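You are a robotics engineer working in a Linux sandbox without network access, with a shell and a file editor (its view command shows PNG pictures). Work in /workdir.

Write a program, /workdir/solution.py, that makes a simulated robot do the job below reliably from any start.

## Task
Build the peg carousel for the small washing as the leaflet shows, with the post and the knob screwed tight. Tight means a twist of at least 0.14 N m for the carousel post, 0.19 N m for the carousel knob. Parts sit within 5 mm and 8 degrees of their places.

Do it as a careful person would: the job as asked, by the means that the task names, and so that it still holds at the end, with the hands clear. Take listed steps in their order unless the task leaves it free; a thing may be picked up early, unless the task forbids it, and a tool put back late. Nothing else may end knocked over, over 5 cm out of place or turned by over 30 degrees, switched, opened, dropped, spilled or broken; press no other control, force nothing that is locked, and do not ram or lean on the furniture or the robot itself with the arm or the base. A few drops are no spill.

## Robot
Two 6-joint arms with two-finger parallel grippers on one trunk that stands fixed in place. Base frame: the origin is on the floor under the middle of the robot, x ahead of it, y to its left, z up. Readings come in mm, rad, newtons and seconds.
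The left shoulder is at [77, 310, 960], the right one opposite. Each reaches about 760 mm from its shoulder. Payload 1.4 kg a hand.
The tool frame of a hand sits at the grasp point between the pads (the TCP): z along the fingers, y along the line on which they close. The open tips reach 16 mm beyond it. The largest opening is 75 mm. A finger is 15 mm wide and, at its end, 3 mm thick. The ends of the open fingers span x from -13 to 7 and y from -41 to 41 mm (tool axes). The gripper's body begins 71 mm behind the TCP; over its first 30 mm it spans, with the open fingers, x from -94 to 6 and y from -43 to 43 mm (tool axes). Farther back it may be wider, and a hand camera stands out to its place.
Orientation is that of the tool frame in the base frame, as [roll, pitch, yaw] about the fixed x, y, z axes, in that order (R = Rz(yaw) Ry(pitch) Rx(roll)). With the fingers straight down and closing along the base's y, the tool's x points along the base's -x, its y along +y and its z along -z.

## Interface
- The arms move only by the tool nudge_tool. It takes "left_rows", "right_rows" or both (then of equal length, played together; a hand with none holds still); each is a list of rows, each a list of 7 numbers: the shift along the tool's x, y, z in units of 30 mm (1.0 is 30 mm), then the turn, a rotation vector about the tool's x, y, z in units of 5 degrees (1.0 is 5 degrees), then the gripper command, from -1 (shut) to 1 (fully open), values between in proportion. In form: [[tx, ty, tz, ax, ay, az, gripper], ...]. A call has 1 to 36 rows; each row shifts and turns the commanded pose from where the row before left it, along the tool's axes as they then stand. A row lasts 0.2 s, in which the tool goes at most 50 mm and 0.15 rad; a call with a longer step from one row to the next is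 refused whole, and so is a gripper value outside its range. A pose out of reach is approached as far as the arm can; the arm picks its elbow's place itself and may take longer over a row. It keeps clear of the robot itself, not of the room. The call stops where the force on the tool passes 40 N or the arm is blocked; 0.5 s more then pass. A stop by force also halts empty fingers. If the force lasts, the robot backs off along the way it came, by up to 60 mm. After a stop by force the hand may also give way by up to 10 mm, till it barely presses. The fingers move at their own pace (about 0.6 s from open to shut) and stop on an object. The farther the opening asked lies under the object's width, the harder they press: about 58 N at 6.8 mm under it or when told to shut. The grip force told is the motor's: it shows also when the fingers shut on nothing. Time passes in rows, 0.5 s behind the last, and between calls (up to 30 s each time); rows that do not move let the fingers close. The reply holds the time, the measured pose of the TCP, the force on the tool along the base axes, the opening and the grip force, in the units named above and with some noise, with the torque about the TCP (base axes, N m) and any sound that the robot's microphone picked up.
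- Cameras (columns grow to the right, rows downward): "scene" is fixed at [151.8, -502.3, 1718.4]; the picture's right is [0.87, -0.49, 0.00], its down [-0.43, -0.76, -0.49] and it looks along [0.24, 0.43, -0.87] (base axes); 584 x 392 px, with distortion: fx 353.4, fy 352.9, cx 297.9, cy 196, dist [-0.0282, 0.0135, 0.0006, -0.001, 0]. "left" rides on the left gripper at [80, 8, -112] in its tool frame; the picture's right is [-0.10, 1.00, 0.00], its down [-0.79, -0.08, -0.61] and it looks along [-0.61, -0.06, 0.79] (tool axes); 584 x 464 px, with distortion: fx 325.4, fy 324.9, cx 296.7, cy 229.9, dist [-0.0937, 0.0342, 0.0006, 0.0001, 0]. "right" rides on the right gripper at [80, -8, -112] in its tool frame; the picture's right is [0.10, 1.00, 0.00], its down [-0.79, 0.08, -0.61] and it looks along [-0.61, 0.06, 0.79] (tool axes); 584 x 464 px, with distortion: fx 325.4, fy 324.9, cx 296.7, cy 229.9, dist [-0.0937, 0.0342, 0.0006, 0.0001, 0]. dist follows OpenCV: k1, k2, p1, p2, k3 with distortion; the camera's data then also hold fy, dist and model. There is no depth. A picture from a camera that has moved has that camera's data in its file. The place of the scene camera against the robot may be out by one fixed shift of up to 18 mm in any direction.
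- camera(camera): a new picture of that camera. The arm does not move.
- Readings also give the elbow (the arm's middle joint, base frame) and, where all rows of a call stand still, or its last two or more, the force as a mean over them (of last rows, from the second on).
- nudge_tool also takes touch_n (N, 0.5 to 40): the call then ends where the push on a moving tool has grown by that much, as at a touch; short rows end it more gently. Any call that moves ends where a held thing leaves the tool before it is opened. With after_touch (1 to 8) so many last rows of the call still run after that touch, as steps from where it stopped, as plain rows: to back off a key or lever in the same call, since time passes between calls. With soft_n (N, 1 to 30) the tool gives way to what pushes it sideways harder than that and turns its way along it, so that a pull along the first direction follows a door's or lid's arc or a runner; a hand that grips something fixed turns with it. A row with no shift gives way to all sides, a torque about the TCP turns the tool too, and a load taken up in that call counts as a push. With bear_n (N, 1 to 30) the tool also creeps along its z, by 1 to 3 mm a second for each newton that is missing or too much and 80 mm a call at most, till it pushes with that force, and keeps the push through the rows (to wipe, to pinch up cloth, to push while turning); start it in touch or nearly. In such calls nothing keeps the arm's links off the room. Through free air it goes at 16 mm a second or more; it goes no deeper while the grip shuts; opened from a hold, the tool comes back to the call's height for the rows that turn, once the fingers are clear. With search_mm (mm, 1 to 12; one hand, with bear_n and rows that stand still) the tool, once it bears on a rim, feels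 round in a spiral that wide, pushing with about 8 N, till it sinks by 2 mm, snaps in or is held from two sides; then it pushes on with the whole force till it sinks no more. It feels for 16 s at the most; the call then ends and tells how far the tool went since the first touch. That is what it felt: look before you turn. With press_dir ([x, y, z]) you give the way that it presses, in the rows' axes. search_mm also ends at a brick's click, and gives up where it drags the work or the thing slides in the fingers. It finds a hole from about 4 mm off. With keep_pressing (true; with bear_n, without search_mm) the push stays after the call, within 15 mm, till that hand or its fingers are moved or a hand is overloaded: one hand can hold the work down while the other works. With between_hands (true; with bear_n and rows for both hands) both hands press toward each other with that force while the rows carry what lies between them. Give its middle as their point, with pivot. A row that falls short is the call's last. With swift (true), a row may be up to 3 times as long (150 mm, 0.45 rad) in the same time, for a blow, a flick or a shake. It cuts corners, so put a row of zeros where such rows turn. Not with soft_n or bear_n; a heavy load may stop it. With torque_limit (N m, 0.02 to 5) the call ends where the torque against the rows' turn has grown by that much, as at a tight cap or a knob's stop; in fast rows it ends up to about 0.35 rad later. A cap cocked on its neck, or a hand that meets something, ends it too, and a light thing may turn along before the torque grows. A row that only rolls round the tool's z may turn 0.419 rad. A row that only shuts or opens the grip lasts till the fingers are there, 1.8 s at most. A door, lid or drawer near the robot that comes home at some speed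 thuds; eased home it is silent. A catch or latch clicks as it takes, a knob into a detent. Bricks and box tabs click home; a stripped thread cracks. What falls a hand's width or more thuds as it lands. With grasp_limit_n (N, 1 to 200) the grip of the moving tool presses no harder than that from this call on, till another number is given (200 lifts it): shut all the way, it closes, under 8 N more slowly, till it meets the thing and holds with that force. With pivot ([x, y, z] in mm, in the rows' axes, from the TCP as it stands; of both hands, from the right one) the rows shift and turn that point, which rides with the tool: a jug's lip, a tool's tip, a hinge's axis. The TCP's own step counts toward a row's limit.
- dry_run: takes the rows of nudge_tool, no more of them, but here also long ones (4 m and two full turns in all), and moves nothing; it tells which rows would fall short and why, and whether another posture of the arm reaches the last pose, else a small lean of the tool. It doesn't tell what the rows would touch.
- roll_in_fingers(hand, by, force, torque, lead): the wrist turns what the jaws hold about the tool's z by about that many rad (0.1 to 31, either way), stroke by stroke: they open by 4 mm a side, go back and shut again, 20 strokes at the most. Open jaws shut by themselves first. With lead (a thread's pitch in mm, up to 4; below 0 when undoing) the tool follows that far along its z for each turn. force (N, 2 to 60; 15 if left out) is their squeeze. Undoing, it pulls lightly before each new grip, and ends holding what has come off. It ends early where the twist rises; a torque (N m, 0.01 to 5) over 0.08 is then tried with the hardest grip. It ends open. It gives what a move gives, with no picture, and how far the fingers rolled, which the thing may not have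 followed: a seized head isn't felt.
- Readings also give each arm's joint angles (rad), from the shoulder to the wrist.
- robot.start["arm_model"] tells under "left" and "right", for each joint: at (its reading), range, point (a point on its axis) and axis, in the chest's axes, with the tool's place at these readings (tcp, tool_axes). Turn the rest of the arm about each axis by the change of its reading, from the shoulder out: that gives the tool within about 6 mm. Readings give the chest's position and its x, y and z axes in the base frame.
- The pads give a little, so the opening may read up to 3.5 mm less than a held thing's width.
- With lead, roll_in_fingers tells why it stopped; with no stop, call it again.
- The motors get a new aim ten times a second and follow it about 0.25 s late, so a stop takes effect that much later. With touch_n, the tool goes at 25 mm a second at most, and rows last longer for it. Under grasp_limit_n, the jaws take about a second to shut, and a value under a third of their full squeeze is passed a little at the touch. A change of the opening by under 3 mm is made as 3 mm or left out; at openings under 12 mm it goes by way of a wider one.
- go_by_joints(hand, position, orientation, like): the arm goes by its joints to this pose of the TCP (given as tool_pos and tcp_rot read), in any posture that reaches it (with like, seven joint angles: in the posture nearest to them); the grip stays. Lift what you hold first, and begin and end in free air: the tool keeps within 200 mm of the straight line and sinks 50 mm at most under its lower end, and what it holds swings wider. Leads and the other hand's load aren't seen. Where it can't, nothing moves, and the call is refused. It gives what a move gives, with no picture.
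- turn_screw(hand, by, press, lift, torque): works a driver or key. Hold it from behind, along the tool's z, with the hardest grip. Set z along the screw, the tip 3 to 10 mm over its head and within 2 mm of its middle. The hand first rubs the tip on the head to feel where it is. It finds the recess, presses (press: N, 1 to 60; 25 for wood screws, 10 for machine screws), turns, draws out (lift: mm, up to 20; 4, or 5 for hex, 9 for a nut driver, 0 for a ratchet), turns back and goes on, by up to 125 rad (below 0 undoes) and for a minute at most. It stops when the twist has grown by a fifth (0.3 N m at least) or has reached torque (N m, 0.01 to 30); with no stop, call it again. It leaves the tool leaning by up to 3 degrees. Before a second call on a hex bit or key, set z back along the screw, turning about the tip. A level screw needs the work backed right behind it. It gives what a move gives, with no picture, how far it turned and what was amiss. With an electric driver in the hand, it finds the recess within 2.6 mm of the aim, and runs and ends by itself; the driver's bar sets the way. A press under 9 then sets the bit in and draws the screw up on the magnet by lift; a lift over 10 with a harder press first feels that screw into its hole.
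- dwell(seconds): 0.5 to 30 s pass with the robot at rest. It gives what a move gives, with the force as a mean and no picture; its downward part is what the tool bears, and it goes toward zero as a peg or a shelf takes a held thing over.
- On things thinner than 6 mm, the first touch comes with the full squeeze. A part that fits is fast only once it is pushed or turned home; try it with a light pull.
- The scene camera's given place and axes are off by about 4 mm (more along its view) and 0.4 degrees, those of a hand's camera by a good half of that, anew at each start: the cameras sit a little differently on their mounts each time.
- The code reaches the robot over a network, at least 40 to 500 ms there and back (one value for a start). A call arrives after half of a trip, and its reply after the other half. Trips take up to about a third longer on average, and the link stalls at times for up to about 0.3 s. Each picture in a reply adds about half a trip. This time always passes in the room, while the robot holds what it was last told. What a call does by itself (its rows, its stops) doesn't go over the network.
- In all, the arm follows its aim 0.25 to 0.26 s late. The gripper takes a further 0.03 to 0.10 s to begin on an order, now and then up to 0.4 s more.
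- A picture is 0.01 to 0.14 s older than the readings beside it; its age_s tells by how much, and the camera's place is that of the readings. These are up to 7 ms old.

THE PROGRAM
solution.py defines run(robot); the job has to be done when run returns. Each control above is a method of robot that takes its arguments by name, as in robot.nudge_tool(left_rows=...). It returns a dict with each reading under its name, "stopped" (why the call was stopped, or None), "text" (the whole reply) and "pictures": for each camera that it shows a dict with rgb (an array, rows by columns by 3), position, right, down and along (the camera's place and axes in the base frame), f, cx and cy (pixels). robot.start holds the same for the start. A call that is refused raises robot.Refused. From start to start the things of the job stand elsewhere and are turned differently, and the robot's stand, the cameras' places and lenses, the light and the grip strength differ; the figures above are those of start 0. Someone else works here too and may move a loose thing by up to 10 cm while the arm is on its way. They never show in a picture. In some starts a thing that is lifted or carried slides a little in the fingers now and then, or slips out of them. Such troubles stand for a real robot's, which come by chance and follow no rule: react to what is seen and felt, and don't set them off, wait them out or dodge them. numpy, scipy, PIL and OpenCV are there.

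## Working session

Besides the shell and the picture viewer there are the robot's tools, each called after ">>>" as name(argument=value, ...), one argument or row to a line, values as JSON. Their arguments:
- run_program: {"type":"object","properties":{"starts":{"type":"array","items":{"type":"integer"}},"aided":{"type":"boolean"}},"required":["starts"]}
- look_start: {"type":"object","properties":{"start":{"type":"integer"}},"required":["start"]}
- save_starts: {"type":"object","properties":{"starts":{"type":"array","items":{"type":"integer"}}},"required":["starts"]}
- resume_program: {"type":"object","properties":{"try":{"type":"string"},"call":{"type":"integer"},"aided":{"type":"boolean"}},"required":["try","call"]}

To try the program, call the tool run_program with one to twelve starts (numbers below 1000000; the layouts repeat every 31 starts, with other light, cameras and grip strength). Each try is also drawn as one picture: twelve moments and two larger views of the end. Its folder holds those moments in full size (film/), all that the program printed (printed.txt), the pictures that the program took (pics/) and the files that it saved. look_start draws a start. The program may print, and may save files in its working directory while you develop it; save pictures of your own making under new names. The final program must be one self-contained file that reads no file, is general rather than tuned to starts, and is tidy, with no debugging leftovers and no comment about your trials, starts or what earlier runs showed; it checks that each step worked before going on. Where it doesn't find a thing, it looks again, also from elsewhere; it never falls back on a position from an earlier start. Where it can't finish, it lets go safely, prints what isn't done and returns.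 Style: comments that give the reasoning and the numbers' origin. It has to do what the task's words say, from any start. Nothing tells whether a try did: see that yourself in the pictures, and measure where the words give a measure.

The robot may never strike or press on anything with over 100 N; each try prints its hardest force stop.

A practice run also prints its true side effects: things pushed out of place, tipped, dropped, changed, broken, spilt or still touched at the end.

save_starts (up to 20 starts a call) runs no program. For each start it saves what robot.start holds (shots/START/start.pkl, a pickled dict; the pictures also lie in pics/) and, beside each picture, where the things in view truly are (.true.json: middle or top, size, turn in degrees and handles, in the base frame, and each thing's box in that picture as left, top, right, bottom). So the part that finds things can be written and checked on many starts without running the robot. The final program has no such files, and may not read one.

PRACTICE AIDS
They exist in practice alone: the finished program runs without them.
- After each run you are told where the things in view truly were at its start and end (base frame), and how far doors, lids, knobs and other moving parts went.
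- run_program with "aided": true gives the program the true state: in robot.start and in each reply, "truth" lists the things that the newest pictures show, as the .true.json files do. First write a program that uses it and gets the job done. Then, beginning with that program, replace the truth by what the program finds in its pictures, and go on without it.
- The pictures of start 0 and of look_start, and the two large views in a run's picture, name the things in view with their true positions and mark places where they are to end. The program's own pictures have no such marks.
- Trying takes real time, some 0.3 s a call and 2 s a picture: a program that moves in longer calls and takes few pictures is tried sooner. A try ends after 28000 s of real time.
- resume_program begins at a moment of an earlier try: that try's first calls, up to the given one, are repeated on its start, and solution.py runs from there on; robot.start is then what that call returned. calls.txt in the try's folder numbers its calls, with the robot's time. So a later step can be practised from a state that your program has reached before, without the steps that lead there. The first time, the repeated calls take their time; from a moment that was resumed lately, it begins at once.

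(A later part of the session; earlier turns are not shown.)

```bash
cd /workdir/dev; cat src/c_picture.py
```

```text
# ---------------------------------------------------------------------------------- pictures

class Picture:
    """A picture with its lens model and the measures of edges and colours that the fits need."""
    BINS, PAD = 12, 96

    def __init__(self, data):
        self.rgb = data["rgb"]
        self.focal, self.centre = np.array([data["f"], data["fy"]]), np.array([data["cx"], data["cy"]])
        self.dist = np.array(data["dist"], float)
        u, _, v = np.linalg.svd(np.array([data["right"], data["down"], data["along"]], float).T)
        self.given = pose(u @ v, data["position"])
        self.pose = self.given
        self.smooth = cv2.GaussianBlur(self.rgb.astype(np.float32), (0, 0), 0.6)
        self.maps = {}

    def halved(self):
        """The picture at half the size, in which a shape matches though it is some percent too large or small."""
        small = copy.copy(self)
        small.rgb = cv2.resize(self.rgb, None, fx=0.5, fy=0.5, interpolation=cv2.INTER_AREA)
        small.focal, small.centre, small.maps = self.focal / 2, (self.centre - 0.5) / 2, {}
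        small.smooth = small.rgb.astype(np.float32)
        return small

    def pixels(self, X):
        """Where points of the camera's frame show."""
        n = X[..., :2] / np.maximum(X[..., 2:], 1e-3)
        x, y = n[..., 0], n[..., 1]
        r = np.minimum(x * x + y * y, 3)
        k1, k2, p1, p2 = self.dist[:4]
        g = 1 + k1 * r + k2 * r * r
        return self.centre + self.focal * np.stack(
            [x * g + 2 * p1 * x * y + p2 * (r + 2 * x * x), y * g + p1 * (r + 2 * y * y) + 2 * p2 * x * y], -1)

    def project(self, points):
        return self.pixels(apply(inv(self.pose), points))

    def on_level(self, pixels, z):
        """Where the rays through these pixels meet the height z."""
        K = np.array([[self.focal[0], 0, self.centre[0]], [0, self.focal[1], self.centre[1]], [0, 0, 1]])
        n = cv2.undistortPoints(np.array(pixels, float).reshape(-1, 1, 2), K, self.dist).reshape(-1, 2)
        rays = np.c_[n, np.ones(len(n))] @ self.pose[:3, :3].T
        return self.pose[:3, 3] + rays * ((z - self.pose[2, 3]) / np.minimum(rays[:, 2], -1e-3))[:, None]

    def shows(self, u, margin=4):
        return ((u > margin) & (u < np.array(self.rgb.shape[1::-1]) - 1 - margin)).all(-1)

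    @staticmethod
    def sample(image, u):
        u = np.clip(u, -10, 2000).astype(np.float32)
        if u.ndim == 2:
            return Picture.sample(image, u[:, None])[:, 0]
        return cv2.remap(image, u[..., 0], u[..., 1], cv2.INTER_LINEAR, borderMode=cv2.BORDER_REPLICATE)

    def edge_pixels(self, X, tangents):
        """For edge points: the pixel, the normal there, and the pixels that 1 mm of the edge takes up."""
        u = self.pixels(X)
        t = (self.pixels(X + 0.1 * tangents) - u) * 10
        length = np.maximum(np.linalg.norm(t, axis=-1), 1e-9)
        return u, np.stack([-t[..., 1], t[..., 0]], -1) / length[..., None], length

    def pixel_rates(self, X):
        """How the pixels of points move for each mm along the camera's axes."""
        u = self.pixels(X)
        return np.stack([self.pixels(X + 0.01 * e) - u for e in np.eye(3)], -1) * 100

    def find_edges(self, u, normals, reach):
        """The offset along its normal of the likeliest edge near each pixel, and its contrast."""
        k = int(2 * reach) + 3
        d = np.arange(-k, k + 1) * 0.5
        grid, along = u[:, None] + d[None, :, None] * normals[:, None], normals[:, None, ::-1] * [1, -1]
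        colour = sum(self.sample(self.smooth, grid + s * along) for s in (-1, 0, 1)) / 3
        g, d = np.linalg.norm(colour[:, 2:] - colour[:, :-2], axis=2), d[1:-1]
        peak = (g[:, 1:-1] >= g[:, :-2]) & (g[:, 1:-1] > g[:, 2:])
        merit = peak * np.minimum(g[:, 1:-1], 25) * np.exp(-0.5 * (d[1:-1] / (0.6 * reach)) ** 2)
        i, j = np.arange(len(u)), merit.argmax(1) + 1
        a, b, c = g[i, j - 1], g[i, j], g[i, j + 1]
        return d[j] + 0.25 * np.clip((a - c) / np.minimum(a - 2 * b + c, -1e-6), -1, 1), b * (merit.max(1) > 0)

    def edge_maps(self):
        """For each of 12 directions, how much each pixel (padded) looks like an edge with that normal."""
        if "edges" not in self.maps:
            image = cv2.GaussianBlur(self.smooth, (0, 0), 0.9)
            gx, gy = cv2.Sobel(image, -1, 1, 0) / 8, cv2.Sobel(image, -1, 0, 1) / 8
            xx, yy, xy = (gx * gx).sum(2), (gy * gy).sum(2), (gx * gy).sum(2)
            g, angle = np.sqrt(xx + yy), 0.5 * np.arctan2(2 * xy, xx - yy)
            maps = [g / (g + 6) * np.square(np.square(np.square(np.cos(angle - np.float32(np.pi * k / self.BINS)))))
                    for k in range(self.BINS)]
            self.maps["edges"] = np.stack([np.pad(m, self.PAD) for m in maps])
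        return self.maps["edges"]

    def bins(self, normals):
        return np.round(np.arctan2(normals[..., 1], normals[..., 0]) / np.pi * self.BINS).astype(int) % self.BINS

    def shifted_mean(self, maps, layers, u, reach):
        """The mean of padded maps at the pixels u, for each shift of up to reach pixels."""
        total = np.zeros((2 * reach + 1,) * 2, np.float32)
        near = self.shows(u, reach + 1 - self.PAD)
        for k, (x, y) in zip(layers[near], np.round(u[near]).astype(int) + self.PAD):
            total += maps[k, y - reach:y + reach + 1, x - reach:x + reach + 1]
        return total / len(u)

    def colour_map(self, colour):
        """0 to 1 for each pixel. The bounds part teal and yellow from the brown wood and the grey trays."""
        if colour not in self.maps:
            r, g, b = cv2.split(self.smooth + 4)
            if colour == "teal":
                level = np.minimum((g - r) / g - 0.10, (b - r) / g - 0.04) * 12
            elif colour == "yellow":
                level = np.minimum((g - b) / g - 0.2 - 1.2 * np.maximum(0.86 - g / r, 0), g / r - 0.66) * 12
            else:
                level = np.minimum(np.minimum(b, g) / r - 0.6, r / g - 0.85) * 12 * (g > 70)
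            self.maps[colour] = np.clip(level, 0, 1)
        return self.maps[colour]


def unhidden(X, bodies):
    """The indices of the points X (camera frame) that none of the bodies (shape, pose there) hides."""
    keep = np.arange(len(X))
    for shape, T in bodies:
        corners = apply(T, shape.corners)
        if not len(keep) or not len(corners) or corners[:, 2].max() < 0:
            continue
        near = np.arange(len(keep))
        if corners[:, 2].min() > 5:
            box, x = corners[:, :2] / corners[:, 2:], X[keep, :2] / X[keep, 2:]
            near = np.flatnonzero((x > box.min(0)).all(1) & (x < box.max(0)).all(1))
        if len(near):
            back = inv(T)
            keep = np.delete(keep, near[shape.hides(back[:3, 3], apply(back, X[keep[near]]))])
    return keep


def seen_edges(picture, shape, T, others):
    """The edge points and tangents (in its own frame) that show of a shape at T in the camera's frame."""
    points, tangents = shape.edges(inv(T)[:3, 3])
    X = apply(T, points)
    u, _, length = picture.edge_pixels(X, tangents @ T[:3, :3].T)
    keep = np.flatnonzero((X[:, 2] > 20) & picture.shows(u) & (length * X[:, 2] > 0.25 * picture.focal[0]))
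    keep = keep[unhidden(X[keep], [(shape, T)] + others)]
    return points[keep], tangents[keep]


def colour_share(picture, shape, T, others):
    """The share of a shape's unhidden core that shows its colour; 1 where that can't be told."""
    if shape.colour is None:
        return 1.0
    X = apply(T, shape.core)
    X = X[(X[:, 2] > 20) & picture.shows(picture.pixels(X))]
    X = X[unhidden(X, others)]
    return float(picture.sample(picture.colour_map(shape.colour), picture.pixels(X)).mean()) if len(X) > 3 else 1.0


class Fit:
    """The pose of a shape against the camera that best joins its edges with a guess and its covariance.

    step is the change from the guess, in the shape's axes. info and pull are the edges' own normal
    equations for that step, and quality is the share of the edges that were found where they belong.
    """
    EDGE_SIGMA = 0.7  # px; an edge point scatters by 0.3 px, but neighbours err alike

    def __init__(self, picture, shape, guess, cov, others):
        self.picture, self.shape, self.guess, self.others = picture, shape, guess, others
        self.root = np.linalg.cholesky(cov + spread(1e-3, 1e-3))
        self.step, self.quality, self.colour, self.reach = np.zeros(6), 0.0, 0.0, 0
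        self.points, self.tangents = seen_edges(picture, shape, guess, others)
        self.count = len(self.points)
        if self.count < 12:
            return
        trials = [self.refine(step, reaches) for step, reaches in self.starts()]
        self.step = max(trials, key=lambda t: t[0] - 0.002 * self.surprise(t[1]) ** 2)[1]
        self.points, self.tangents = seen_edges(picture, shape, self.pose(), others)
        self.count = len(self.points)
        if self.count >= 12:
            self.quality, self.step, self.info, self.pull = self.refine(self.step, (2, 1.5))
            self.colour = colour_share(picture, shape, self.pose(), others)

    def pose(self, step=None):
        return self.guess @ from_step(self.step if step is None else step)

    def surprise(self, step):
        """The length of a step in standard deviations of the guess."""
        return np.linalg.norm(np.linalg.solve(self.root, step))

    def good(self, least=0):
        """More is asked of a wide search or an unlikely result. Shade can take the colour from pale parts only."""
        wide = np.clip((self.reach - 8) / 12, 0, 1)
        least = max(least, 0.52 + 0.13 * wide, min(0.06 * self.surprise(self.step) + 0.34, 0.8))
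        return self.quality > least and (self.colour > 0.3 + 0.3 * wide or self.shape.colour == "pale")

    def share(self):
        """How much of the shape is in the picture and not hidden by others."""
        return self.count / len(self.shape.own_edges(inv(self.pose())[:3, 3], 10000)[0])

    def rates(self, T, points):
        """How the pixels of points move with a step of the shape: n by 2 by 6."""
        J = self.picture.pixel_rates(apply(T, points)) @ T[:3, :3]
        return np.concatenate([J, np.cross(points[:, None], J)], 2)

    def starts(self):
        """Steps to refine from: a search over shifts in the picture and over the largest other motions."""
        every = slice(None, None, 1 + len(self.points) // 150)
        points, tangents = self.points[every], self.tangents[every]
        G = self.rates(self.guess, points) @ self.root
        shift = G.mean(0)
        rest = (G - shift).reshape(-1, 6)
        sizes, modes = np.linalg.eigh(rest.T @ rest / len(points))
        sizes = np.sqrt(np.maximum(sizes, 0))
        shift_cov = shift @ shift.T + 0.25 * np.eye(2)
        self.reach = reach = int(min(3.5 * np.sqrt(np.linalg.eigvalsh(shift_cov)[1]) + 1, 70))
        if reach < 4 and sizes[-1] < 0.8:
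            return [(np.zeros(6), (3, 2))]
        grids = [np.linspace(-2, 2, 1 + 2 * min(int(size * 0.8), most)) if size > 1.25 else [0]
                 for size, most in zip(sizes[:-4:-1], (4, 2, 1))]
        offsets = np.stack(np.meshgrid(*[np.arange(-reach, reach + 1)] * 2), -1)
        found = []
        for weights in itertools.product(*grids):
            z = modes[:, :-4:-1] @ weights
            z -= shift.T @ np.linalg.solve(shift_cov, shift @ z)
            T = self.pose(self.root @ z)
            u, normals, _ = self.picture.edge_pixels(apply(T, points), tangents @ T[:3, :3].T)
            scores = self.picture.shifted_mean(self.picture.edge_maps(), self.picture.bins(normals), u, reach)
            scores -= 0.003 * (((offsets @ np.linalg.inv(shift_cov)) * offsets).sum(-1) + z @ z)
            for _ in range(2):
                best = offsets[np.unravel_index(scores.argmax(), scores.shape)]
                found.append((scores.max(), best, self.root @ (z + shift.T @ np.linalg.solve(shift_cov, best))))
                scores[np.abs(offsets - best).max(-1) < 5] = -1
        found.sort(key=lambda f: -f[0])
        rivals = [f for f in found if np.abs(f[1] - found[0][1]).max() >= 5 and f[0] > 0.7 * found[0][0]]
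        return [(f[2], (4, 3, 3, 2, 2) if sizes[-1] > 1 else (3, 2, 2)) for f in found[:2] + rivals[:2]]

    def refine(self, step, reaches):
        for reach in reaches:
            T = self.pose(step)
            u, normals, length = self.picture.edge_pixels(apply(T, self.points), self.tangents @ T[:3, :3].T)
            offset, contrast = self.picture.find_edges(u, normals, reach)
            J = np.einsum("nk,nkj->nj", normals, self.rates(T, self.points))
            J[:, :3] = J[:, :3] @ rot(step[3:]).T
            room = np.minimum(length * self.shape.spacing / 3, 1)  # samples closer than 3 px tell the same
            trust = room * np.clip((contrast - 2) / 14, 0, 1) * self.picture.shows(u) / self.EDGE_SIGMA ** 2
            target, miss = offset + J @ step, offset
            for _ in range(3):
                weight = trust / (1 + (3 * miss / reach) ** 2) ** 2
                info, pull = J.T @ (J * weight[:, None]), J.T @ (weight * target)
                step = self.root @ np.linalg.solve(np.eye(6) + self.root.T @ info @ self.root, self.root.T @ pull)
                miss = target - J @ step
        quality = np.sum(room * np.clip((contrast - 2) / 6, 0, 1) * np.exp(-miss ** 2)) / room.sum()
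        return float(quality), step, info, pull
```

```bash
cd /workdir/dev; cat src/e_finder.py
```

```text
# ---------------------------------------------------------------------------- finding things

KIT = {"dish": 1, "arm": 6, "knob": 1, "peg": 6, "hub": 1, "disc": 1, "foot": 1, "post": 1}  # the surest to find first
# The ways a part rests on a flat floor, each with the yaws in which it looks different.
ROUND, HALVES = [0], (range(0, 180, 6), range(180, 360, 6))
RESTS = {kind: [(np.eye(4), ROUND)] for kind in ("dish", "knob", "disc", "foot")}
RESTS["hub"] = [(np.eye(4), range(0, 60, 6))]
# An arm lies with its eye on a rest, with its eye on the floor, or on either side.
RESTS["arm"] = list(itertools.product([np.eye(4), at(-48.5) @ turn(y=10.4) @ at(48.5)]
                                      + [at(z=6.8) @ turn(y=-1.8) @ turn(x=side) for side in (-90, 90)], HALVES))
RESTS["peg"] = [(np.eye(4), range(0, 180, 30))] + [
    (at(z=half) @ turn(y=90 - (10.5 - half) * 1.15) @ turn(z=roll), range(0, 360, 12)) for half, roll in ((6.5, 0), (4.9, 90))]
RESTS["post"] = [(np.eye(4), ROUND)] + [(at(z=11) @ turn(y=90), yaws) for yaws in HALVES]
TRAYS = {"arm tray": ("arm", ARM_RESTS), "peg tray": ("peg", PEG_HOLDERS)}
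YAW_SIGMA = {"arm": 5, "hub": 5, "peg": 20}  # the other parts are round


class Finder:
    """Searches one picture of a hand camera for the things that the world doesn't know."""
    CELL = 16  # px of the halved picture: so far a shape can be shifted and still look the same

    def __init__(self, world, picture, side, openings, least_share):
        self.world, self.picture, self.side, self.openings = world, picture, side, openings
        self.least_share = least_share  # of a thing has to show; where much is hidden, a wrong pose may fit as well
        self.small = picture.halved()
        self.hints = []  # places where something may be that has to be seen from nearer or from another side

    def known(self):
        return [t for t in self.world.things if t.kind in KIT and not t.doubted]

    def prepare(self, kind):
        """Maps of the kind's colour and of edges, kept to where the table isn't hidden by the hands or by known parts."""
        small = self.small
        small.pose = self.world.tool(self.side) @ self.world.mount(self.side)
        height, width = small.rgb.shape[:2]
        points = small.on_level(np.stack(np.meshgrid(np.arange(width), np.arange(height)), -1), TRAY_Z)
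        bodies = self.world.bodies(self.side, self.openings, [t for t in self.world.things if t not in self.known()])
        free = np.zeros((height, width), np.float32)
        free.flat[unhidden(apply(inv(small.pose), points), bodies)] = 1
        self.tints = np.pad(small.colour_map(SHAPES[kind].colour) * free, small.PAD)[None]
        self.edges = small.edge_maps() * np.pad(cv2.dilate(free, np.ones((3, 3))), small.PAD)

    def matches(self, kind, pixel, reach):
        """For each way to rest, the best (score, pixel, pose) of a part whose middle shows within reach of a pixel."""
        shape, small, found = SHAPES[kind], self.small, []

        def resting(u, yaw):
            spot = small.on_level(u, TRAY_Z + middle[2])[0]
            return at(*small.on_level(u, self.world.floor(spot, kind) + middle[2])[0], yaw) @ at(*-middle) @ rest

        for rest, yaws in RESTS[kind]:
            middle, best = apply(rest, shape.middle), (0,)
            frame = inv(small.pose) @ resting(pixel, 0) @ inv(rest) @ at(*middle)
            for yaw in yaws:
                T = frame @ at(yaw=yaw) @ at(*-middle) @ rest
                u = small.pixels(apply(T, shape.core))
                share = small.shifted_mean(self.tints, np.zeros(len(u), int), u, reach)
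                if share.max() > 0.45:
                    points, tangents = shape.own_edges(inv(T)[:3, 3], 100)
                    u, normals, _ = small.edge_pixels(apply(T, points), tangents @ T[:3, :3].T)
                    scores = small.shifted_mean(self.edges, small.bins(normals), u, reach) * share
                    shift = np.array(np.unravel_index(scores.argmax(), scores.shape))[::-1] - reach
                    best = max(best, (scores.max(), pixel + shift, yaw), key=lambda b: b[0])
            if best[0] > 0.2:
                found.append((*best[:2], resting(*best[1:])))
        return found

    def guesses(self, kind):
        """The matches of all cells that hold some of the kind's colour and are near enough to tell, the best first."""
        small, reach, found = self.small, self.CELL, []
        for y, x in itertools.product(*(range(reach, n + reach, 2 * reach) for n in small.rgb.shape[:2])):
            around = self.tints[0, y + small.PAD - 2 * reach:, x + small.PAD - 2 * reach:][:4 * reach, :4 * reach]
            if np.linalg.norm(small.on_level((x, y), TRAY_Z)[0] - small.pose[:3, 3]) < 620 and around.sum() > 12:
                found += self.matches(kind, np.array([x, y]), reach)
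        return sorted(found, key=lambda f: -f[0])

    def trial(self, kind, T):
        """Adds a thing at about T and fits it. Its direction from the camera is known better than its place."""
        world, middle = self.world, SHAPES[kind].middle
        A = adjoint(inv(T) @ at(*apply(T, middle)))
        lies = tilt_of(T) > 45
        noise = spread([100, 100, 1 if lies else 0.15], [2 * lies + 0.2] * 2 + [5 if lies else YAW_SIGMA.get(kind, 0.01)])
        thing = world.add(kind, T, A @ noise @ A.T)
        X, rates = world.in_camera(self.side, thing)
        rates = self.picture.pixel_rates(apply(X, middle)) @ X[:3, :3] @ np.c_[np.eye(3), -skew(middle)] @ rates
        world.measure(rates, np.zeros(2), 3.0)
        others = world.bodies(self.side, self.openings, [t for t in world.things if t is thing or t.doubted])
        if kind == "peg" and not lies and not world.one("peg tray"):
            others.append((SLEEVE, X))
        return thing, world.fit(self.picture, self.side, thing, others)

    def merit(self, kind, T):
        """The quality of the fit near T, 0 if it's of another colour; and how much of it is in the open."""
        thing, fit = self.trial(kind, T)
        self.world.remove(thing)
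        hands = self.world.bodies(self.side, self.openings, self.world.things)
        in_view = len(seen_edges(self.picture, thing.shape, fit.pose(), hands)[0]) / max(fit.count, 1)
        return fit.quality * (fit.colour > 0.5 and fit.share() > 0.35), fit.share() * in_view

    def find(self, kind):
        """Adds new things of a kind one by one, as each makes the camera's pose surer for the next."""
        world, core, done = self.world, SHAPES[kind].core, []

        def taken(T):
            return any(np.mean(t.shape.distance(apply(inv(world.place(t)) @ T, core)) < 3) > 0.25 for t in self.known())

        if len(world.all(kind, doubted=False)) == KIT[kind]:
            return
        self.prepare(kind)
        for _, pixel, _ in self.guesses(kind):
            if len(world.all(kind, doubted=False)) == KIT[kind] or len(done) > KIT[kind] + 5:
                return
            if any(np.linalg.norm(pixel - u) < 5 for u in done):
                continue
            tried = [(*self.merit(kind, T), T) for _, _, T in self.matches(kind, pixel, 5) if not taken(T)]
            if not tried:
                continue
            done.append(pixel)
            note("find", kind, pixel, " ".join("%.2f/%.1f/%.0f" % (m, s, tilt_of(T)) for m, s, T in tried))
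            merit, share, T = max(tried, key=lambda t: t[0] - 0.03 * (tilt_of(t[2]) > 5))  # most parts stand upright
            middle = apply(T, SHAPES[kind].middle)
            sure = merit > 0.66 and np.linalg.norm(middle - self.small.pose[:3, 3]) < (560 if kind in UNMISTAKABLE else 460)
            if kind == "arm":  # its long bar matches in any pose, so the best one has to stand out
                rival = max((m for m, _, other in tried if np.linalg.norm(rotvec(T[:3, :3].T @ other[:3, :3])) > 0.5), default=0)
                sure = sure and merit > max(0.77, rival + 0.06)
            if not sure or share < self.least_share:
                self.hints += [middle] if merit > 0.5 else []
            else:
                thing, fit = self.trial(kind, T)
                world.accept(fit)
                if len(world.all(kind)) > KIT[kind]:
                    world.remove(min(world.all(kind, doubted=True), key=lambda t: apart(t.T, thing.T)))
                self.prepare(kind)

    def find_tray(self, name):
        """Finds a tray by the parts that stand in its places; where several poses suit them, by its own edges."""
        world, (kind, places) = self.world, TRAYS[name]
        standing = [t for t in world.all(kind) if tilt_of(t.T) < 5]
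        if world.one(name) or len(standing) < 4:
            return
        real, nominal = np.array([t.T[:2, 3] for t in standing]), np.array([T[:2, 3] for T in places])
        poses = {}
        for yaw, spot, place in itertools.product(range(0, 360, 4), real, nominal):
            gaps = cdist(real - spot, (nominal - place) @ at(yaw=yaw)[:2, :2].T)
            pairs = np.argwhere(gaps < 12)
            if len(pairs) >= 4:
                a, b = real[pairs[:, 0]] @ [1, 1j], nominal[pairs[:, 1]] @ [1, 1j]
                turning = np.exp(1j * np.angle(np.vdot(b - b.mean(), a - a.mean())))
                middle = a.mean() - turning * b.mean()
                T = at(middle.real, middle.imag, TRAY_Z, np.angle(turning) / DEG)
                poses[pairs.tobytes()] = T, len(pairs)
        best = (0,)
        most = max((count for _, count in poses.values()), default=0)
        for T, count in (p for p in poses.values() if p[1] == most):
            on_it = sum((np.abs(apply(inv(T), t.T[:3, 3])[:2]) < (130, 165)).all() for t in self.known())
            if kind == "peg" or sum(abs(wrap(yaw_of(t.T) - yaw_of(T))) < 20 for t in standing) >= 4:
                tray = self.add_tray(name, T, standing[0])
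                fit = world.fit(self.picture, self.side, tray, world.bodies(self.side, self.openings, [tray]))
                world.remove(tray)
                note("tray", name, T[:2, 3], yaw_of(T), count, on_it, fit.quality)
                best = max(best, (fit.quality + 0.1 * on_it, fit.quality, T), key=lambda b: b[0])
        if best[0] and best[1] > 0.3:
            tray = self.add_tray(name, best[2], standing[0])
            for thing, place in itertools.product(standing if kind == "peg" else (), places):
                if apart(thing.T, tray.T @ place) < 8:
                    world.seat(thing, tray, place, spread([0.6, 0.6, 0.1], [1.5, 1.5, 3]))
            world.see(self.picture, self.side, self.openings, [tray])

    def add_tray(self, name, T, beside):
        tray = self.world.add(name, T, np.zeros((6, 6)))
        self.world.seat(tray, beside, inv(beside.T) @ T, np.zeros((6, 6)))
        rates = np.diag([1.0, 1, 0, 0, 0, 0]) @ self.world.place_rates(tray)  # it shares the part's level error only
        self.world.redefine(tray, T, rates, spread([2.5, 2.5, 0.1], [0.05, 0.05, 1.5]))
        return tray

    def find_post(self):
        """The post is too plain for the search in cells, so it is tried in its holder first."""
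        tray = self.world.one("peg tray")
        if tray and not self.world.one("post"):
            post = self.world.add("post", tray.T @ POST_HOLDER, np.zeros((6, 6)))
            self.world.seat(post, tray, POST_HOLDER, spread([1, 1, 0.1], [1.2, 1.2, 0.01]))
            self.world.see(self.picture, self.side, self.openings, [post])
            post.doubted = not post.sight

    def find_all(self):
        for kind in KIT:
            if kind == "post":
                for name in TRAYS:
                    self.find_tray(name)
                self.find_post()
            if kind != "post" or self.world.one("post"):
                self.find(kind)
```

```bash
cd /workdir/dev; cat src/f_hands.py
```

```text
# ------------------------------------------------------------------------------------- hands

def read_pose(reply, side):
    return pose(Rotation.from_euler("xyz", reply[side + "_tcp_rot"]).as_matrix(), reply[side + "_tool_pos"])


def eased(n):
    """n fractions of a way that begins and ends slowly."""
    t = np.arange(1, n + 1) / n
    return t - 0.7 * np.sin(2 * np.pi * t) / (2 * np.pi)


class Room:
    """What one hand has to keep clear of: the table, the things, the trunk and the other arm."""
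    # The trunk as dry_run shows it: a beam up to this x and z, and the shoulders and chest as balls on it.
    BEAM = np.array([150, 895])
    TRUNK = np.array([(60, y, z, 45) for y in (-300, 300) for z in (920, 960, 1000)] + [(0, 0, 930, 70), (0, 0, 1000, 70)])

    def __init__(self, hand, ignore=(), other=True, spin=0):
        self.world, self.side = hand.world, hand.side
        self.other = np.r_[self.TRUNK, hand.other.balls()] if other else self.TRUNK
        things = [t for t in self.world.things if t not in ignore and t.holder != self.side]
        self.bodies = [(t.shape, inv(self.world.spun(t, spin))) for t in things]

    def clearance(self, q, local):
        """The least gap (mm, up to 40) of an arm whose joints read q and whose hand is these balls."""
        T, points, axes = self.world.true_chain(self.side, q)
        links = link_balls(points, axes)
        centres, radii = np.r_[apply(T, local[:, :3]), links[:, :3]], np.r_[local[:, 3], links[:, 3]]
        gap = min(40.0, (centres[:, 2] - radii).min() - self.world.charted,
                  (np.linalg.norm(np.maximum(centres[:, ::2] - self.BEAM, 0), axis=1) - radii).min(),
                  (cdist(centres, self.other[:, :3]) - radii[:, None] - self.other[:, 3]).min() - 10)
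        for shape, back in self.bodies:
            p = apply(back, centres)
            near = np.linalg.norm(np.maximum(np.maximum(shape.low - p, p - shape.high), 0), axis=1) - radii < gap
            if near.any():
                gap = min(gap, (shape.distance(p[near]) - radii[near]).min())
        return gap


class Hand:
    """One arm. Its poses are true ones; the filter's errors turn them into what has to be commanded."""
    LAG = np.array([0.12, 0.3, 0.25, 0.45, 0.5, 0.55]) * DEG  # friction leaves a joint so far behind
    # How far a joint has to come in one direction for its lag to be the same each time.
    RUN_UP = np.array([1.1, 1.2, 1.2, 1.6, 1.8, 2.0]) * DEG
    LEVERS = np.array([450, 450, 400, 250, 170, 100])  # mm that the hand goes for a rad of each joint

    def __init__(self, rig, side):
        self.rig, self.world, self.side = rig, rig.world, side
        self.command, self.sure = read_pose(rig.reply, side), False  # the robot's commanded pose
        self.asked = 75.0  # the opening that the fingers are told
        self.width, self.home = 0.0, None  # the width that they gripped last, and where that thing came from
        self.way = np.zeros(6)  # the way (-1 to 1) that each joint is told to lead
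        self.bias, self.arrivals = np.zeros(6), 0  # what the arrivals at this place have taught

    @property
    def other(self):
        return self.rig.hands["left" if self.side == "right" else "right"]

    @property
    def held(self):
        return next((t for t in self.world.things if t.holder == self.side), None)

    def holds(self):
        """Whether the fingers still stand on a thing of the width that they took; the pads give by up to 3.5 mm."""
        return self.reading("opening") > max(self.width - 5, 0.6)

    def reading(self, name):
        return self.rig.reply[f"{self.side}_{name}"]

    def tool(self):
        return self.world.tool(self.side)

    def joints(self, T):
        return self.world.joints_for(self.side, T)

    def reaches(self, T, spare=0.02):
        return self.world.joint_room(self.side, self.joints(T)) > spare

    def outline(self, opening=None, load=None):
        """The hand's balls and those of its load (shape, pose in the tool frame), in the tool frame."""
        balls = cached(hand_balls, round(self.reading("opening") if opening is None else opening))
        load = load or (self.held and (self.held.shape, self.held.T))
        return np.r_[balls, np.c_[apply(load[1], load[0].skin), np.zeros(len(load[0].skin))]] if load else balls

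    def balls(self, q=None):
        T, points, axes = self.world.true_chain(self.side, self.world.joints[self.side] if q is None else q)
        local = self.outline()
        local = np.r_[local[local[:, 3] > 10], local[local[:, 3] <= 10][::6] + [0, 0, 0, 6]]
        return np.r_[np.c_[apply(T, local[:, :3]), local[:, 3]], link_balls(points, axes)]

    # Commands

    def send(self, path, **options):
        """Plays these joint angles, one for each row, and tells why the robot stopped, if it did."""
        poses, last = [], self.command
        for q in path:
            poses += between(last, chain(self.side, q)[0], 46, 8)
            last = poses[-1]
        for first in range(0, len(poses), 36):
            rows = []
            for T in poses[first:first + 36]:
                step = to_step(inv(self.command) @ T)
                rows.append([float(v) for v in (*step[:3] / 30, *step[3:] / DEG / 5, self.asked / 37.5 - 1)])
                self.command = T
            reply = self.rig.call("nudge_tool", **{self.side + "_rows": rows}, **options)
            if reply["stopped"]:  # the robot then takes the measured pose for its command
                self.command, self.sure = read_pose(reply, self.side), False
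                return reply["stopped"]
            if any(name.startswith(self.side + " hand out of reach") for name in reply):
                self.command = chain(self.side, self.world.joints[self.side] + self.bias + self.way * self.LAG)[0]
                self.sure = False
                raise Trouble("the arm fell short of a pose")
        return None

    def settle(self):
        """Rows are steps from the robot's command, which isn't told. After a stop it is set anew, in free air."""
        if not self.sure:
            angles = Rotation.from_matrix(self.command[:3, :3]).as_euler("xyz")
            try:
                self.rig.call("go_by_joints", hand=self.side, position=self.command[:3, 3].tolist(),
                              orientation=angles.tolist(), like=self.reading("joint angles"))
                self.sure = True
            except self.rig.robot.Refused:
                pass

    def commanded(self):
        return joints_for(self.side, self.command)

    def run(self, corners, pace=32, **options):
        """Goes through these joint angles, slowing down at each; pace is the mean mm a row."""
        path, last = [], self.commanded()
        for q in corners:
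            n = int(np.ceil(np.linalg.norm((q - last) * self.LEVERS) / pace + 0.01))
            path += [last + t * (q - last) for t in eased(n)]
            last = q
        return self.send(path, **options)

    def set_opening(self, opening, **options):
        self.asked = float(np.clip(opening, 0, 75))
        self.send([self.commanded()], **options)

    def glide(self, poses, **options):
        """Follows these poses, one for each row, with each joint told to lead by its friction's lag."""
        path, last = [], self.commanded() - self.bias - self.way * self.LAG
        for T in poses:
            q = self.joints(T)
            self.way = np.clip(self.way + (q - last) / (0.15 * DEG), -1, 1)
            path.append(q + self.bias + self.way * self.LAG)
            last = q
        return self.send(path, **options)

    def aim(self):
        """The true pose that the command stands for."""
        return self.world.true_chain(self.side, self.commanded() - self.bias - self.way * self.LAG)[0]

    def slide(self, T, pace=12, **options):
        return self.glide(between(self.aim(), T, pace, pace / 3), **options)

    def arrive(self, T, onward=-UP, point=(0, 0, 0), within=0.5, tries=3):
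        """Brings a point of the tool frame to its place at T; a try scatters by about 0.5 mm.

        Each try takes the same run-up, in the way that each joint will go on (onward), and adds a
        share of what was missing the last time.
        """
        q = self.joints(T)
        if np.abs((q - self.world.joints[self.side]) * self.LEVERS).max() > 60:  # too far to go unchecked
            self.travel(moved(T, -12 * onward))
        ahead = self.joints(moved(T, onward)) - q
        self.way = np.where(np.abs(ahead) > 0.006 * DEG, np.sign(ahead), np.where(self.way < 0, -1.0, 1.0))
        run_up = self.way * self.RUN_UP
        beyond = (apply(self.world.true_chain(self.side, q - run_up)[0], point) - apply(T, point)) @ onward
        run_up += ahead * max(beyond + 5, 0)  # some joints alone would lead into the work, so it starts 5 mm short
        for _ in range(tries):
            aim = q + self.bias + self.way * self.LAG
            if self.send([aim - run_up * k for k in (1, 1, 0.5, 0.15, 0)]):
                raise Trouble("the hand met something")
            self.arrivals += 1
            gain = max(1 / self.arrivals, 0.4)
            self.bias = np.clip(self.bias + gain * (q - self.world.joints[self.side]), -2 * DEG, 2 * DEG)
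            miss = np.linalg.norm((apply(self.tool(), point) - apply(T, point)) * [1, 1, 0.4])
            if miss < within:
                break
        return miss

    # Ways through the room

    def route(self, goal, local, room):
        """The corners of a clear way to these joint angles: the shortest over poses higher up and farther in."""
        nodes = [self.world.joints[self.side], goal]
        ends = [self.world.true_chain(self.side, q)[0] for q in nodes]
        gaps = [room.clearance(q, local) for q in nodes]
        for T, up, inward in itertools.product(ends, (0, 35, 80, 140, 220), (-50, 0, 50, 110, 190)):
            out = (T[:3, 3] - BASES[self.side]) * [1, 1, 0]
            radius = np.linalg.norm(out)
            for pitch in (0, 15, 30, 45) if radius - inward > 170 else ():
                q = self.joints(pose(rot(np.cross(out, UP) / radius * pitch * DEG) @ T[:3, :3],
                                     T[:3, 3] + up * UP - inward * out / radius))
                if self.world.joint_room(self.side, q) > 0.03:
                    nodes += [q] if room.clearance(q, local) > 14 else []
                    break

        def clear(a, b):
            n = int(np.linalg.norm((b - a) * self.LEVERS) / 14) + 2
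            for t in sorted(np.arange(1, n) / n, key=lambda t: abs(t - 0.5)):
                q = a + t * (b - a)
                # 14 mm cover the arm's lag and swing; near its ends the way may be as tight as they are.
                needed = min(14, *(g - 1 + 0.15 * np.linalg.norm((q - e) * self.LEVERS) for g, e in zip(gaps, nodes)))
                if room.clearance(q, local) < needed:
                    return False
            return True

        cost, checked = cdist(np.array(nodes) * self.LEVERS, np.array(nodes) * self.LEVERS) + 40, set()
        while True:
            length, before = dijkstra(cost, indices=1, return_predecessors=True)
            if np.isinf(length[0]):
                return None
            path = [0]
            while path[-1] != 1:
                path.append(before[path[-1]])
            for edge in zip(path, path[1:]):
                if edge not in checked and not clear(*(nodes[i] for i in edge)):
                    cost[edge] = cost[edge[::-1]] = np.inf
                    break
                checked.add(edge)
            else:
                return [nodes[i] for i in path[1:]]

    def travel(self, T, opening=None):
        """Goes to T by a clear way; the fingers take the opening on the way."""
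        widest = max(self.reading("opening"), opening or 0)
        local = np.r_[self.outline(), self.outline(widest)] if widest > self.reading("opening") + 3 else self.outline()
        corners = self.route(self.joints(T), local, Room(self)) if self.reaches(T, 0) else None
        if corners is None:
            raise NoWay("there is no clear way for the hand")
        if opening is not None:
            self.asked = opening
        self.settle()
        self.way, self.bias, self.arrivals = np.zeros(6), np.zeros(6), 0
        if self.run(corners):
            raise Trouble("the hand met something")


class Rig:
    """The robot's two hands and cameras, with the filter that is fed by them."""

    def __init__(self, robot):
        self.robot, self.reply = robot, robot.start
        mounts = {s: inv(read_pose(self.reply, s)) @ Picture(self.reply["pictures"][s]).given for s in BASES}
        self.world = World(mounts, {s: joints_for(s, read_pose(self.reply, s)) for s in BASES})
        self.hands = {side: Hand(self, side) for side in BASES}

    def call(self, name, **arguments):
        self.reply = getattr(self.robot, name)(**arguments)
        for side in BASES:
            self.world.follow(side, joints_for(side, read_pose(self.reply, side)))
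        return self.reply

    def openings(self):
        return {side: hand.reading("opening") for side, hand in self.hands.items()}

    def shoot(self, hand):
        picture = Picture(self.robot.camera(camera=hand.side)["pictures"][hand.side])
        self.world.follow(hand.side, joints_for(hand.side, picture.given @ inv(self.world.mounts[hand.side])))
        return picture

    def look(self, hand, *focus):
        """Takes a picture and fits the fingers, then the things in focus and the largest others."""
        picture = self.shoot(hand)
        self.world.see(picture, hand.side, self.openings(), focus)
        return picture
```

```bash
cd /workdir/dev; cat src/g_moves.py
```

```text
# --------------------------------------------------------------------------- taking and fitting

# For each round part: the width that is gripped, the height (on the part) of the fingers' lowest
# corner, and how far beyond the TCP the pads meet the part's axis.
ROUND_GRIPS = {"foot": (6.2, 24.8, 12.5), "post": (14, 162, 2), "hub": (24, 29, 8), "disc": (36, 4.5, 12),
               "knob": (34, 3, 9), "peg": (21, 48.5, 10)}
# For each part: how far it is drawn up to come free, how high over its seat it can be carried in, and
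# how high over its seat the close fit begins.
HEIGHTS = {"foot": (5, 5, 0), "dish": (30, 30, 4), "post": (55, 22, 2), "hub": (25, 72, 52), "arm": (35, 36, 22),
           "disc": (20, 34, 10), "knob": (25, 22, 2), "peg": (38, 62, 50)}
BACK = at(z=-32)  # so far a hand stays back along its fingers before it takes and after it lets go
DISH_SLANT = 24.4  # its wall goes out by 10 mm in 22 mm


def round_grip(kind, heading, pitch, depth=None):
    _, floor, usual = ROUND_GRIPS[kind]
    depth = depth or usual
    height = floor + (16 - depth) * np.cos(pitch * DEG) + 6 * abs(np.sin(pitch * DEG))
    return at(z=height) @ pointing(heading, pitch) @ at(z=-depth)


class Grasp:
    """A hand's pose T in a part's frame, the width that it meets there and how wide it opens for it.

    Where the hand can only get there leaning, it comes at the pose first; the pads then turn the part true.
    """

    def __init__(self, T, width, cost, first=None):
        self.T, self.width, self.cost, self.opening = T, width, cost, width + 16
        self.first = T if first is None else first


def grasps(kind, lying):
    """The ways to take a part. Steep hands see more and hang their camera higher."""
    found = []
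    if kind == "arm" and lying:  # across the bar's height; the fingers' lowest corner stays 1 mm over the floor
        for side, heading, x, pitch in itertools.product((-90, 90), (0, 180), (-10, 22), range(-50, 51, 10)):
            depth = 16 - (5.5 - 6.5 * abs(np.sin(pitch * DEG))) / np.cos(pitch * DEG)
            found.append(Grasp(at(x, 0, 28.3) @ turn(x=side) @ pointing(heading, pitch) @ at(z=-depth), 11.4, abs(pitch)))
    elif kind == "arm":
        for heading, x, pitch, lean in itertools.product((0, 180), (-15, 10), range(-20, 51, 10), (0, -6, 6, -12, 12)):
            T = at(x, 0, 28) @ pointing(heading, pitch) @ at(z=-8)
            found.append(Grasp(T, 9.7, abs(pitch) + 5 * abs(lean) + x / 5, at(z=28) @ turn(x=lean) @ at(z=-28) @ T))
    elif kind == "dish":
        for pitch, heading, s in itertools.product(range(0, 61, 10), range(0, 360, 15), (-1, 1)):
            T = at(yaw=heading) @ at(0, s * 61.5, 15.5) @ turn(x=-s * DISH_SLANT) @ pointing(0, pitch) @ at(z=-11)
            found.append(Grasp(T, 2.9, pitch))
    elif lying:  # slanting, so that the hand is over the table before and over the part after
        for pitch, heading in itertools.product(range(-70, 71, 10), range(0, 360, 90)):
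            found.append(Grasp(round_grip(kind, heading, pitch, 11.5), ROUND_GRIPS[kind][0], abs(pitch)))
    else:
        for pitch, heading in itertools.product(range(0, 61, 10), range(0, 360, 15)):
            found.append(Grasp(round_grip(kind, heading, pitch), ROUND_GRIPS[kind][0], pitch))
    return found


def strain(hand, poses, spare=0.04):
    """A cost that grows towards the joints' ends, infinite out of reach: the worst of some tool poses (or arrays)."""
    q = hand.world.rough_joints(hand.side, np.array(poses))
    room = hand.world.joint_room(hand.side, q)
    cost = 2 / np.maximum(room, 0.04) + 8 * q[..., 5] ** 2 + 15 * q[..., 4] ** 2 + 40 * np.maximum(1.1 - q[..., 2], 0) ** 2
    return np.where(room > spare, cost, np.inf).max(0)


class Target:
    """Where a part is to go: a seat in a parent's frame (the base frame for None), once the hub is spun so far."""

    def __init__(self, world, parent, seat, spin=0, cost=0):
        self.parent, self.seat, self.spin, self.cost = parent, seat, spin, cost
        self.T = seat if parent is None else world.spun(parent, spin) @ seat


class Mover:
    """Takes parts and fits them onto or into others."""

    def __init__(self, robot):
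        self.rig = Rig(robot)
        self.world, self.hands = self.rig.world, self.rig.hands

    def costs(self, hand, things, targets):
        """For each thing: its grasps, and the cost of carrying it to each of targets with each of them."""
        lift, drop, _ = HEIGHTS[things[0].kind]
        putting = {}
        for thing in things:
            ways = cached(grasps, thing.kind, thing.lies())
            if thing.lies() not in putting:
                T = np.array(targets)[:, None] @ np.array([grasp.T for grasp in ways])
                putting[thing.lies()] = strain(hand, (T, T @ BACK, at(z=drop) @ T)) + [grasp.cost for grasp in ways]
            T = thing.T @ np.array([grasp.first for grasp in ways])
            yield thing, ways, putting[thing.lies()] + strain(hand, (T, T @ BACK, at(z=lift) @ T))

    def plan(self, things, targets, ignore=()):
        """The easiest (hand, thing, grasp, target) that is in reach and clear at both ends; None if there is none."""
        lift, drop, _ = HEIGHTS[things[0].kind]
        options, rooms, takeable = [], {}, {}
        for hand in self.hands.values():
            for thing, ways, costs in self.costs(hand, things, [target.T for target in targets]):
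                costs = costs + [[target.cost] for target in targets]
                options += [(costs[k, g], hand, thing, ways[g], targets[k]) for k, g in np.argwhere(costs < np.inf)]

        def clear(hand, thing, grasp, T, height, spin):
            if (hand, thing, spin) not in rooms:
                rooms[hand, thing, spin] = Room(hand, [thing, *ignore], other=False, spin=spin)
            local = cached(hand_balls, round(grasp.opening))
            return all(rooms[hand, thing, spin].clearance(hand.joints(P), local) > 0.5
                       for P in (T, T @ BACK, raised(T, height / 2), raised(T, height)))

        patience = 1500  # each check takes some ms
        for cost, hand, thing, grasp, target in sorted(options, key=lambda o: o[0]):
            if (hand, thing, grasp) not in takeable:
                takeable[hand, thing, grasp] = clear(hand, thing, grasp, thing.T @ grasp.first, lift, 0)
            if takeable[hand, thing, grasp]:
                if clear(hand, thing, grasp, raised(target.T, 3) @ grasp.T, drop, target.spin):
                    note("plan", cost, hand.side, thing.kind, "grasp", grasp.cost, "spin", target.spin)
                    return hand, thing, grasp, target
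                patience -= 1
                if not patience:
                    break
        return None

    def park(self, hand):
        """Takes a hand out of the other's way, to its own side."""
        s = 1 if hand.side == "left" else -1
        T = pose(pointing(s * 20, 15)[:3, :3], (270, s * 400, 1020))
        if apart(hand.tool(), T) > 40:
            hand.travel(T, None if hand.held else 75)

    def make_way(self, hand):
        """Parks the other hand; this one goes first where it is in the way of that."""
        try:
            self.park(hand.other)
        except NoWay:
            self.park(hand)
            self.park(hand.other)

    def approach(self, hand, thing, grasp):
        """Brings the open fingers round a thing, looking twice on the way."""
        self.make_way(hand)
        hand.travel(thing.T @ grasp.first @ BACK, grasp.opening + 4)
        self.rig.look(hand, thing)
        if thing.sight:
            hand.asked = grasp.opening
            hand.arrive(thing.T @ grasp.first @ at(z=-20), hand.tool()[:3, 2], within=1, tries=2)
            self.rig.look(hand, thing)
        if not thing.sight:
            thing.doubted = not thing.fitted
            raise Trouble(f"the {thing.kind} isn't where it was")
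        hand.slide(thing.T @ grasp.first)

    def grip(self, hand, thing, grasp):
        self.approach(hand, thing, grasp)
        hand.set_opening(0)
        if abs(hand.reading("opening") - grasp.width + 1) > 3.2:
            thing.doubted = True
            raise Trouble(f"the fingers missed the {thing.kind}")
        hand.width = grasp.width
        thing.T = thing.T @ grasp.first @ inv(grasp.T)
        self.world.take(thing, hand.side, spread(0.7, 1.5))

    def take(self, hand, thing, grasp):
        hand.home = thing.T
        self.grip(hand, thing, grasp)
        hand.slide(raised(hand.tool(), HEIGHTS[thing.kind][0]), 7)
        self.world.loosen([thing], spread(0.5, 1.5), np.eye(4))
        self.look_at_load(hand)
        note("in hand", to_step(grasp.T @ thing.T) / [1, 1, 1, DEG, DEG, DEG])

    def look_at_load(self, hand, *focus):
        self.rig.look(hand, *focus)
        if not hand.holds():
            raise Trouble(f"the {hand.held.kind} slipped out of the fingers")

    def let_go(self, hand):
        hand.set_opening(hand.width + 16)
        hand.slide(hand.tool() @ BACK)

    def set_down(self, hand, T):
        """Puts what a hand holds down at a rest pose."""
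        thing, lift = hand.held, HEIGHTS[hand.held.kind][0]
        hand.travel(raised(T, lift) @ inv(thing.T))
        self.look_at_load(hand)
        hand.arrive(raised(T, lift - 8) @ inv(thing.T), point=thing.T[:3, 3])
        hand.slide(T @ inv(thing.T), 5)
        self.world.reset(thing, T, spread([2, 2, 0.5], [1.5, 1.5, 3 if thing.kind in YAW_SIGMA or tilt_of(T) > 45 else 0.01]))
        self.let_go(hand)
        self.rig.look(hand, thing)
        thing.doubted = not thing.sight

    def align(self, hand, eye, parent, seat, height, point, within):
        """Brings the held part that high over its seat, till a picture shows its point within the bound."""
        thing = hand.held
        for _ in range(5):
            hand.arrive(parent.T @ raised(seat, height) @ inv(thing.T), point=apply(thing.T, point), within=0.8 * within)
            self.rig.look(eye, parent, thing)
            miss = self.miss(thing, parent, seat, point)
            if np.hypot(miss[0], miss[1]) < within:
                break
        return miss

    def miss(self, thing, parent, seat, point=(0, 0, 0)):
        """Where a part's point is, from where it would be if the part were seated."""
        return apply(inv(parent.T @ seat) @ self.world.place(thing), point) - point

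    def watch(self, hand, point, distance=190, pitch=15, heading=None, across=None):
        """Brings a hand's camera to where it sees a point from about that distance, pitch and heading.

        Given the direction of an earlier view (across), it looks crosswise to that. It tells its own direction.
        """
        room, local, mount = Room(hand), hand.outline(75), self.world.mount(hand.side)
        radial = bearing(point - BASES[hand.side])
        options = []
        for turned, tipped, far, angle in itertools.product(range(-105, 106, 15), range(0, 51, 10), (1, 1.25, 1.6, 2.2), (15, 30)):
            # Up to 35 degrees from the fingers' direction, the gripper doesn't hide what the camera looks at.
            ray = np.array([-np.sin(angle * DEG), 0, np.cos(angle * DEG)])
            T = at(*point) @ pointing(radial + turned, tipped) @ at(*-mount[:3, 3] - far * distance * ray)
            cost = strain(hand, [T]) + 0.7 * abs(tipped + angle - 20 - pitch) + 70 * far
            if across is None:
                cost += 0.6 * abs(wrap(radial + turned - (radial if heading is None else heading)))
            else:
                cost += 200 * (across @ T[:3, :3] @ ray) ** 2
            options.append((cost, T, T[:3, :3] @ ray))
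        clear = (view for cost, *view in sorted(options, key=lambda o: o[0])
                 if cost < np.inf and room.clearance(hand.joints(view[0]), local) > 20)
        for T, ray in itertools.islice(clear, 6):
            with contextlib.suppress(NoWay):
                hand.travel(T, 75)
                return ray
        raise NoWay("no camera can get a view")

    def spin(self, angle):
        """Turns the hub by as much of that angle as one sweep allows: open fingers take a fitted arm round."""
        world, axis = self.world, at(*self.world.one("hub").T[:3, 3])
        angles = np.linspace(0, angle, 2 + int(abs(angle) / 4))
        turns = np.array([axis @ at(yaw=a) @ inv(axis) for a in angles])
        options = []
        for hand, arm, grasp in itertools.product(self.hands.values(), world.all("arm", fitted=True), cached(grasps, "arm", False)):
            if np.allclose(grasp.first, grasp.T) and not hand.held:
                T = turns @ arm.T @ grasp.T
                costs = np.maximum.accumulate(strain(hand, (T, T @ BACK)))
                options += [(cost + grasp.cost - 2 * abs(angles[k]), k, hand, arm, grasp) for k, cost in enumerate(costs)
                            if cost < np.inf and (abs(angles[k]) > 20 or k == len(angles) - 1)]
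        for _, k, hand, arm, grasp in sorted(options, key=lambda o: o[0])[:600]:
            local = cached(hand_balls, round(grasp.opening))
            if all(Room(hand, [arm], False, angles[i]).clearance(hand.joints(turns[i] @ arm.T @ grasp.T @ back), local) > 2
                   for i in (0, k, k // 2) for back in (np.eye(4), BACK)):
                break
        else:
            raise Trouble("no hand can turn the hub")
        note("spin", angle, angles[k], hand.side)
        self.approach(hand, arm, grasp)
        hand.set_opening(grasp.width + 5)
        axis = at(*world.one("hub").T[:3, 3])
        hand.glide([axis @ at(yaw=angles[k] * t) @ inv(axis) @ arm.T @ grasp.T for t in eased(k + 3)])
        world.loosen(world.rotor(), spread(0, [0, 0, 2]), axis, at(yaw=angles[k]))
        world.rocked(world.all("arm", fitted=True))
        hand.width = grasp.width
        self.let_go(hand)
        world.shaken(0.5)
        self.rig.look(hand, arm, world.one("hub"))
        note("spun", yaw_of(world.one("hub").T))

    def free_places(self, thing, rests, step):
        """Poses on a grid at which a thing could rest, 12 mm from all else and within the span of the trays."""
        world = self.world
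        corners = np.concatenate([apply(t.T, t.shape.corners) for t in world.things if t.kind in TRAYS])
        low, high = corners.min(0)[:2], corners.max(0)[:2]
        bodies = [(t.shape, inv(world.place(t))) for t in world.things if t is not thing]
        for x, y, rest in itertools.product(np.arange(low[0], high[0], step), np.arange(low[1], high[1], step), rests):
            T = at(x, y, world.floor(np.array([x, y, 0]))) @ rest
            points = apply(T, thing.shape.skin[::1 + len(thing.shape.skin) // 60])
            points[:, 2] = np.maximum(points[:, 2], T[2, 3] - rest[2, 3] + 12)  # the floor itself is no obstacle
            if (points[:, :2] > low).all() and all(
                    shape.beyond(apply(back, points), 12) or shape.distance(apply(back, points)).min() > 12 for shape, back in bodies):
                yield T
```

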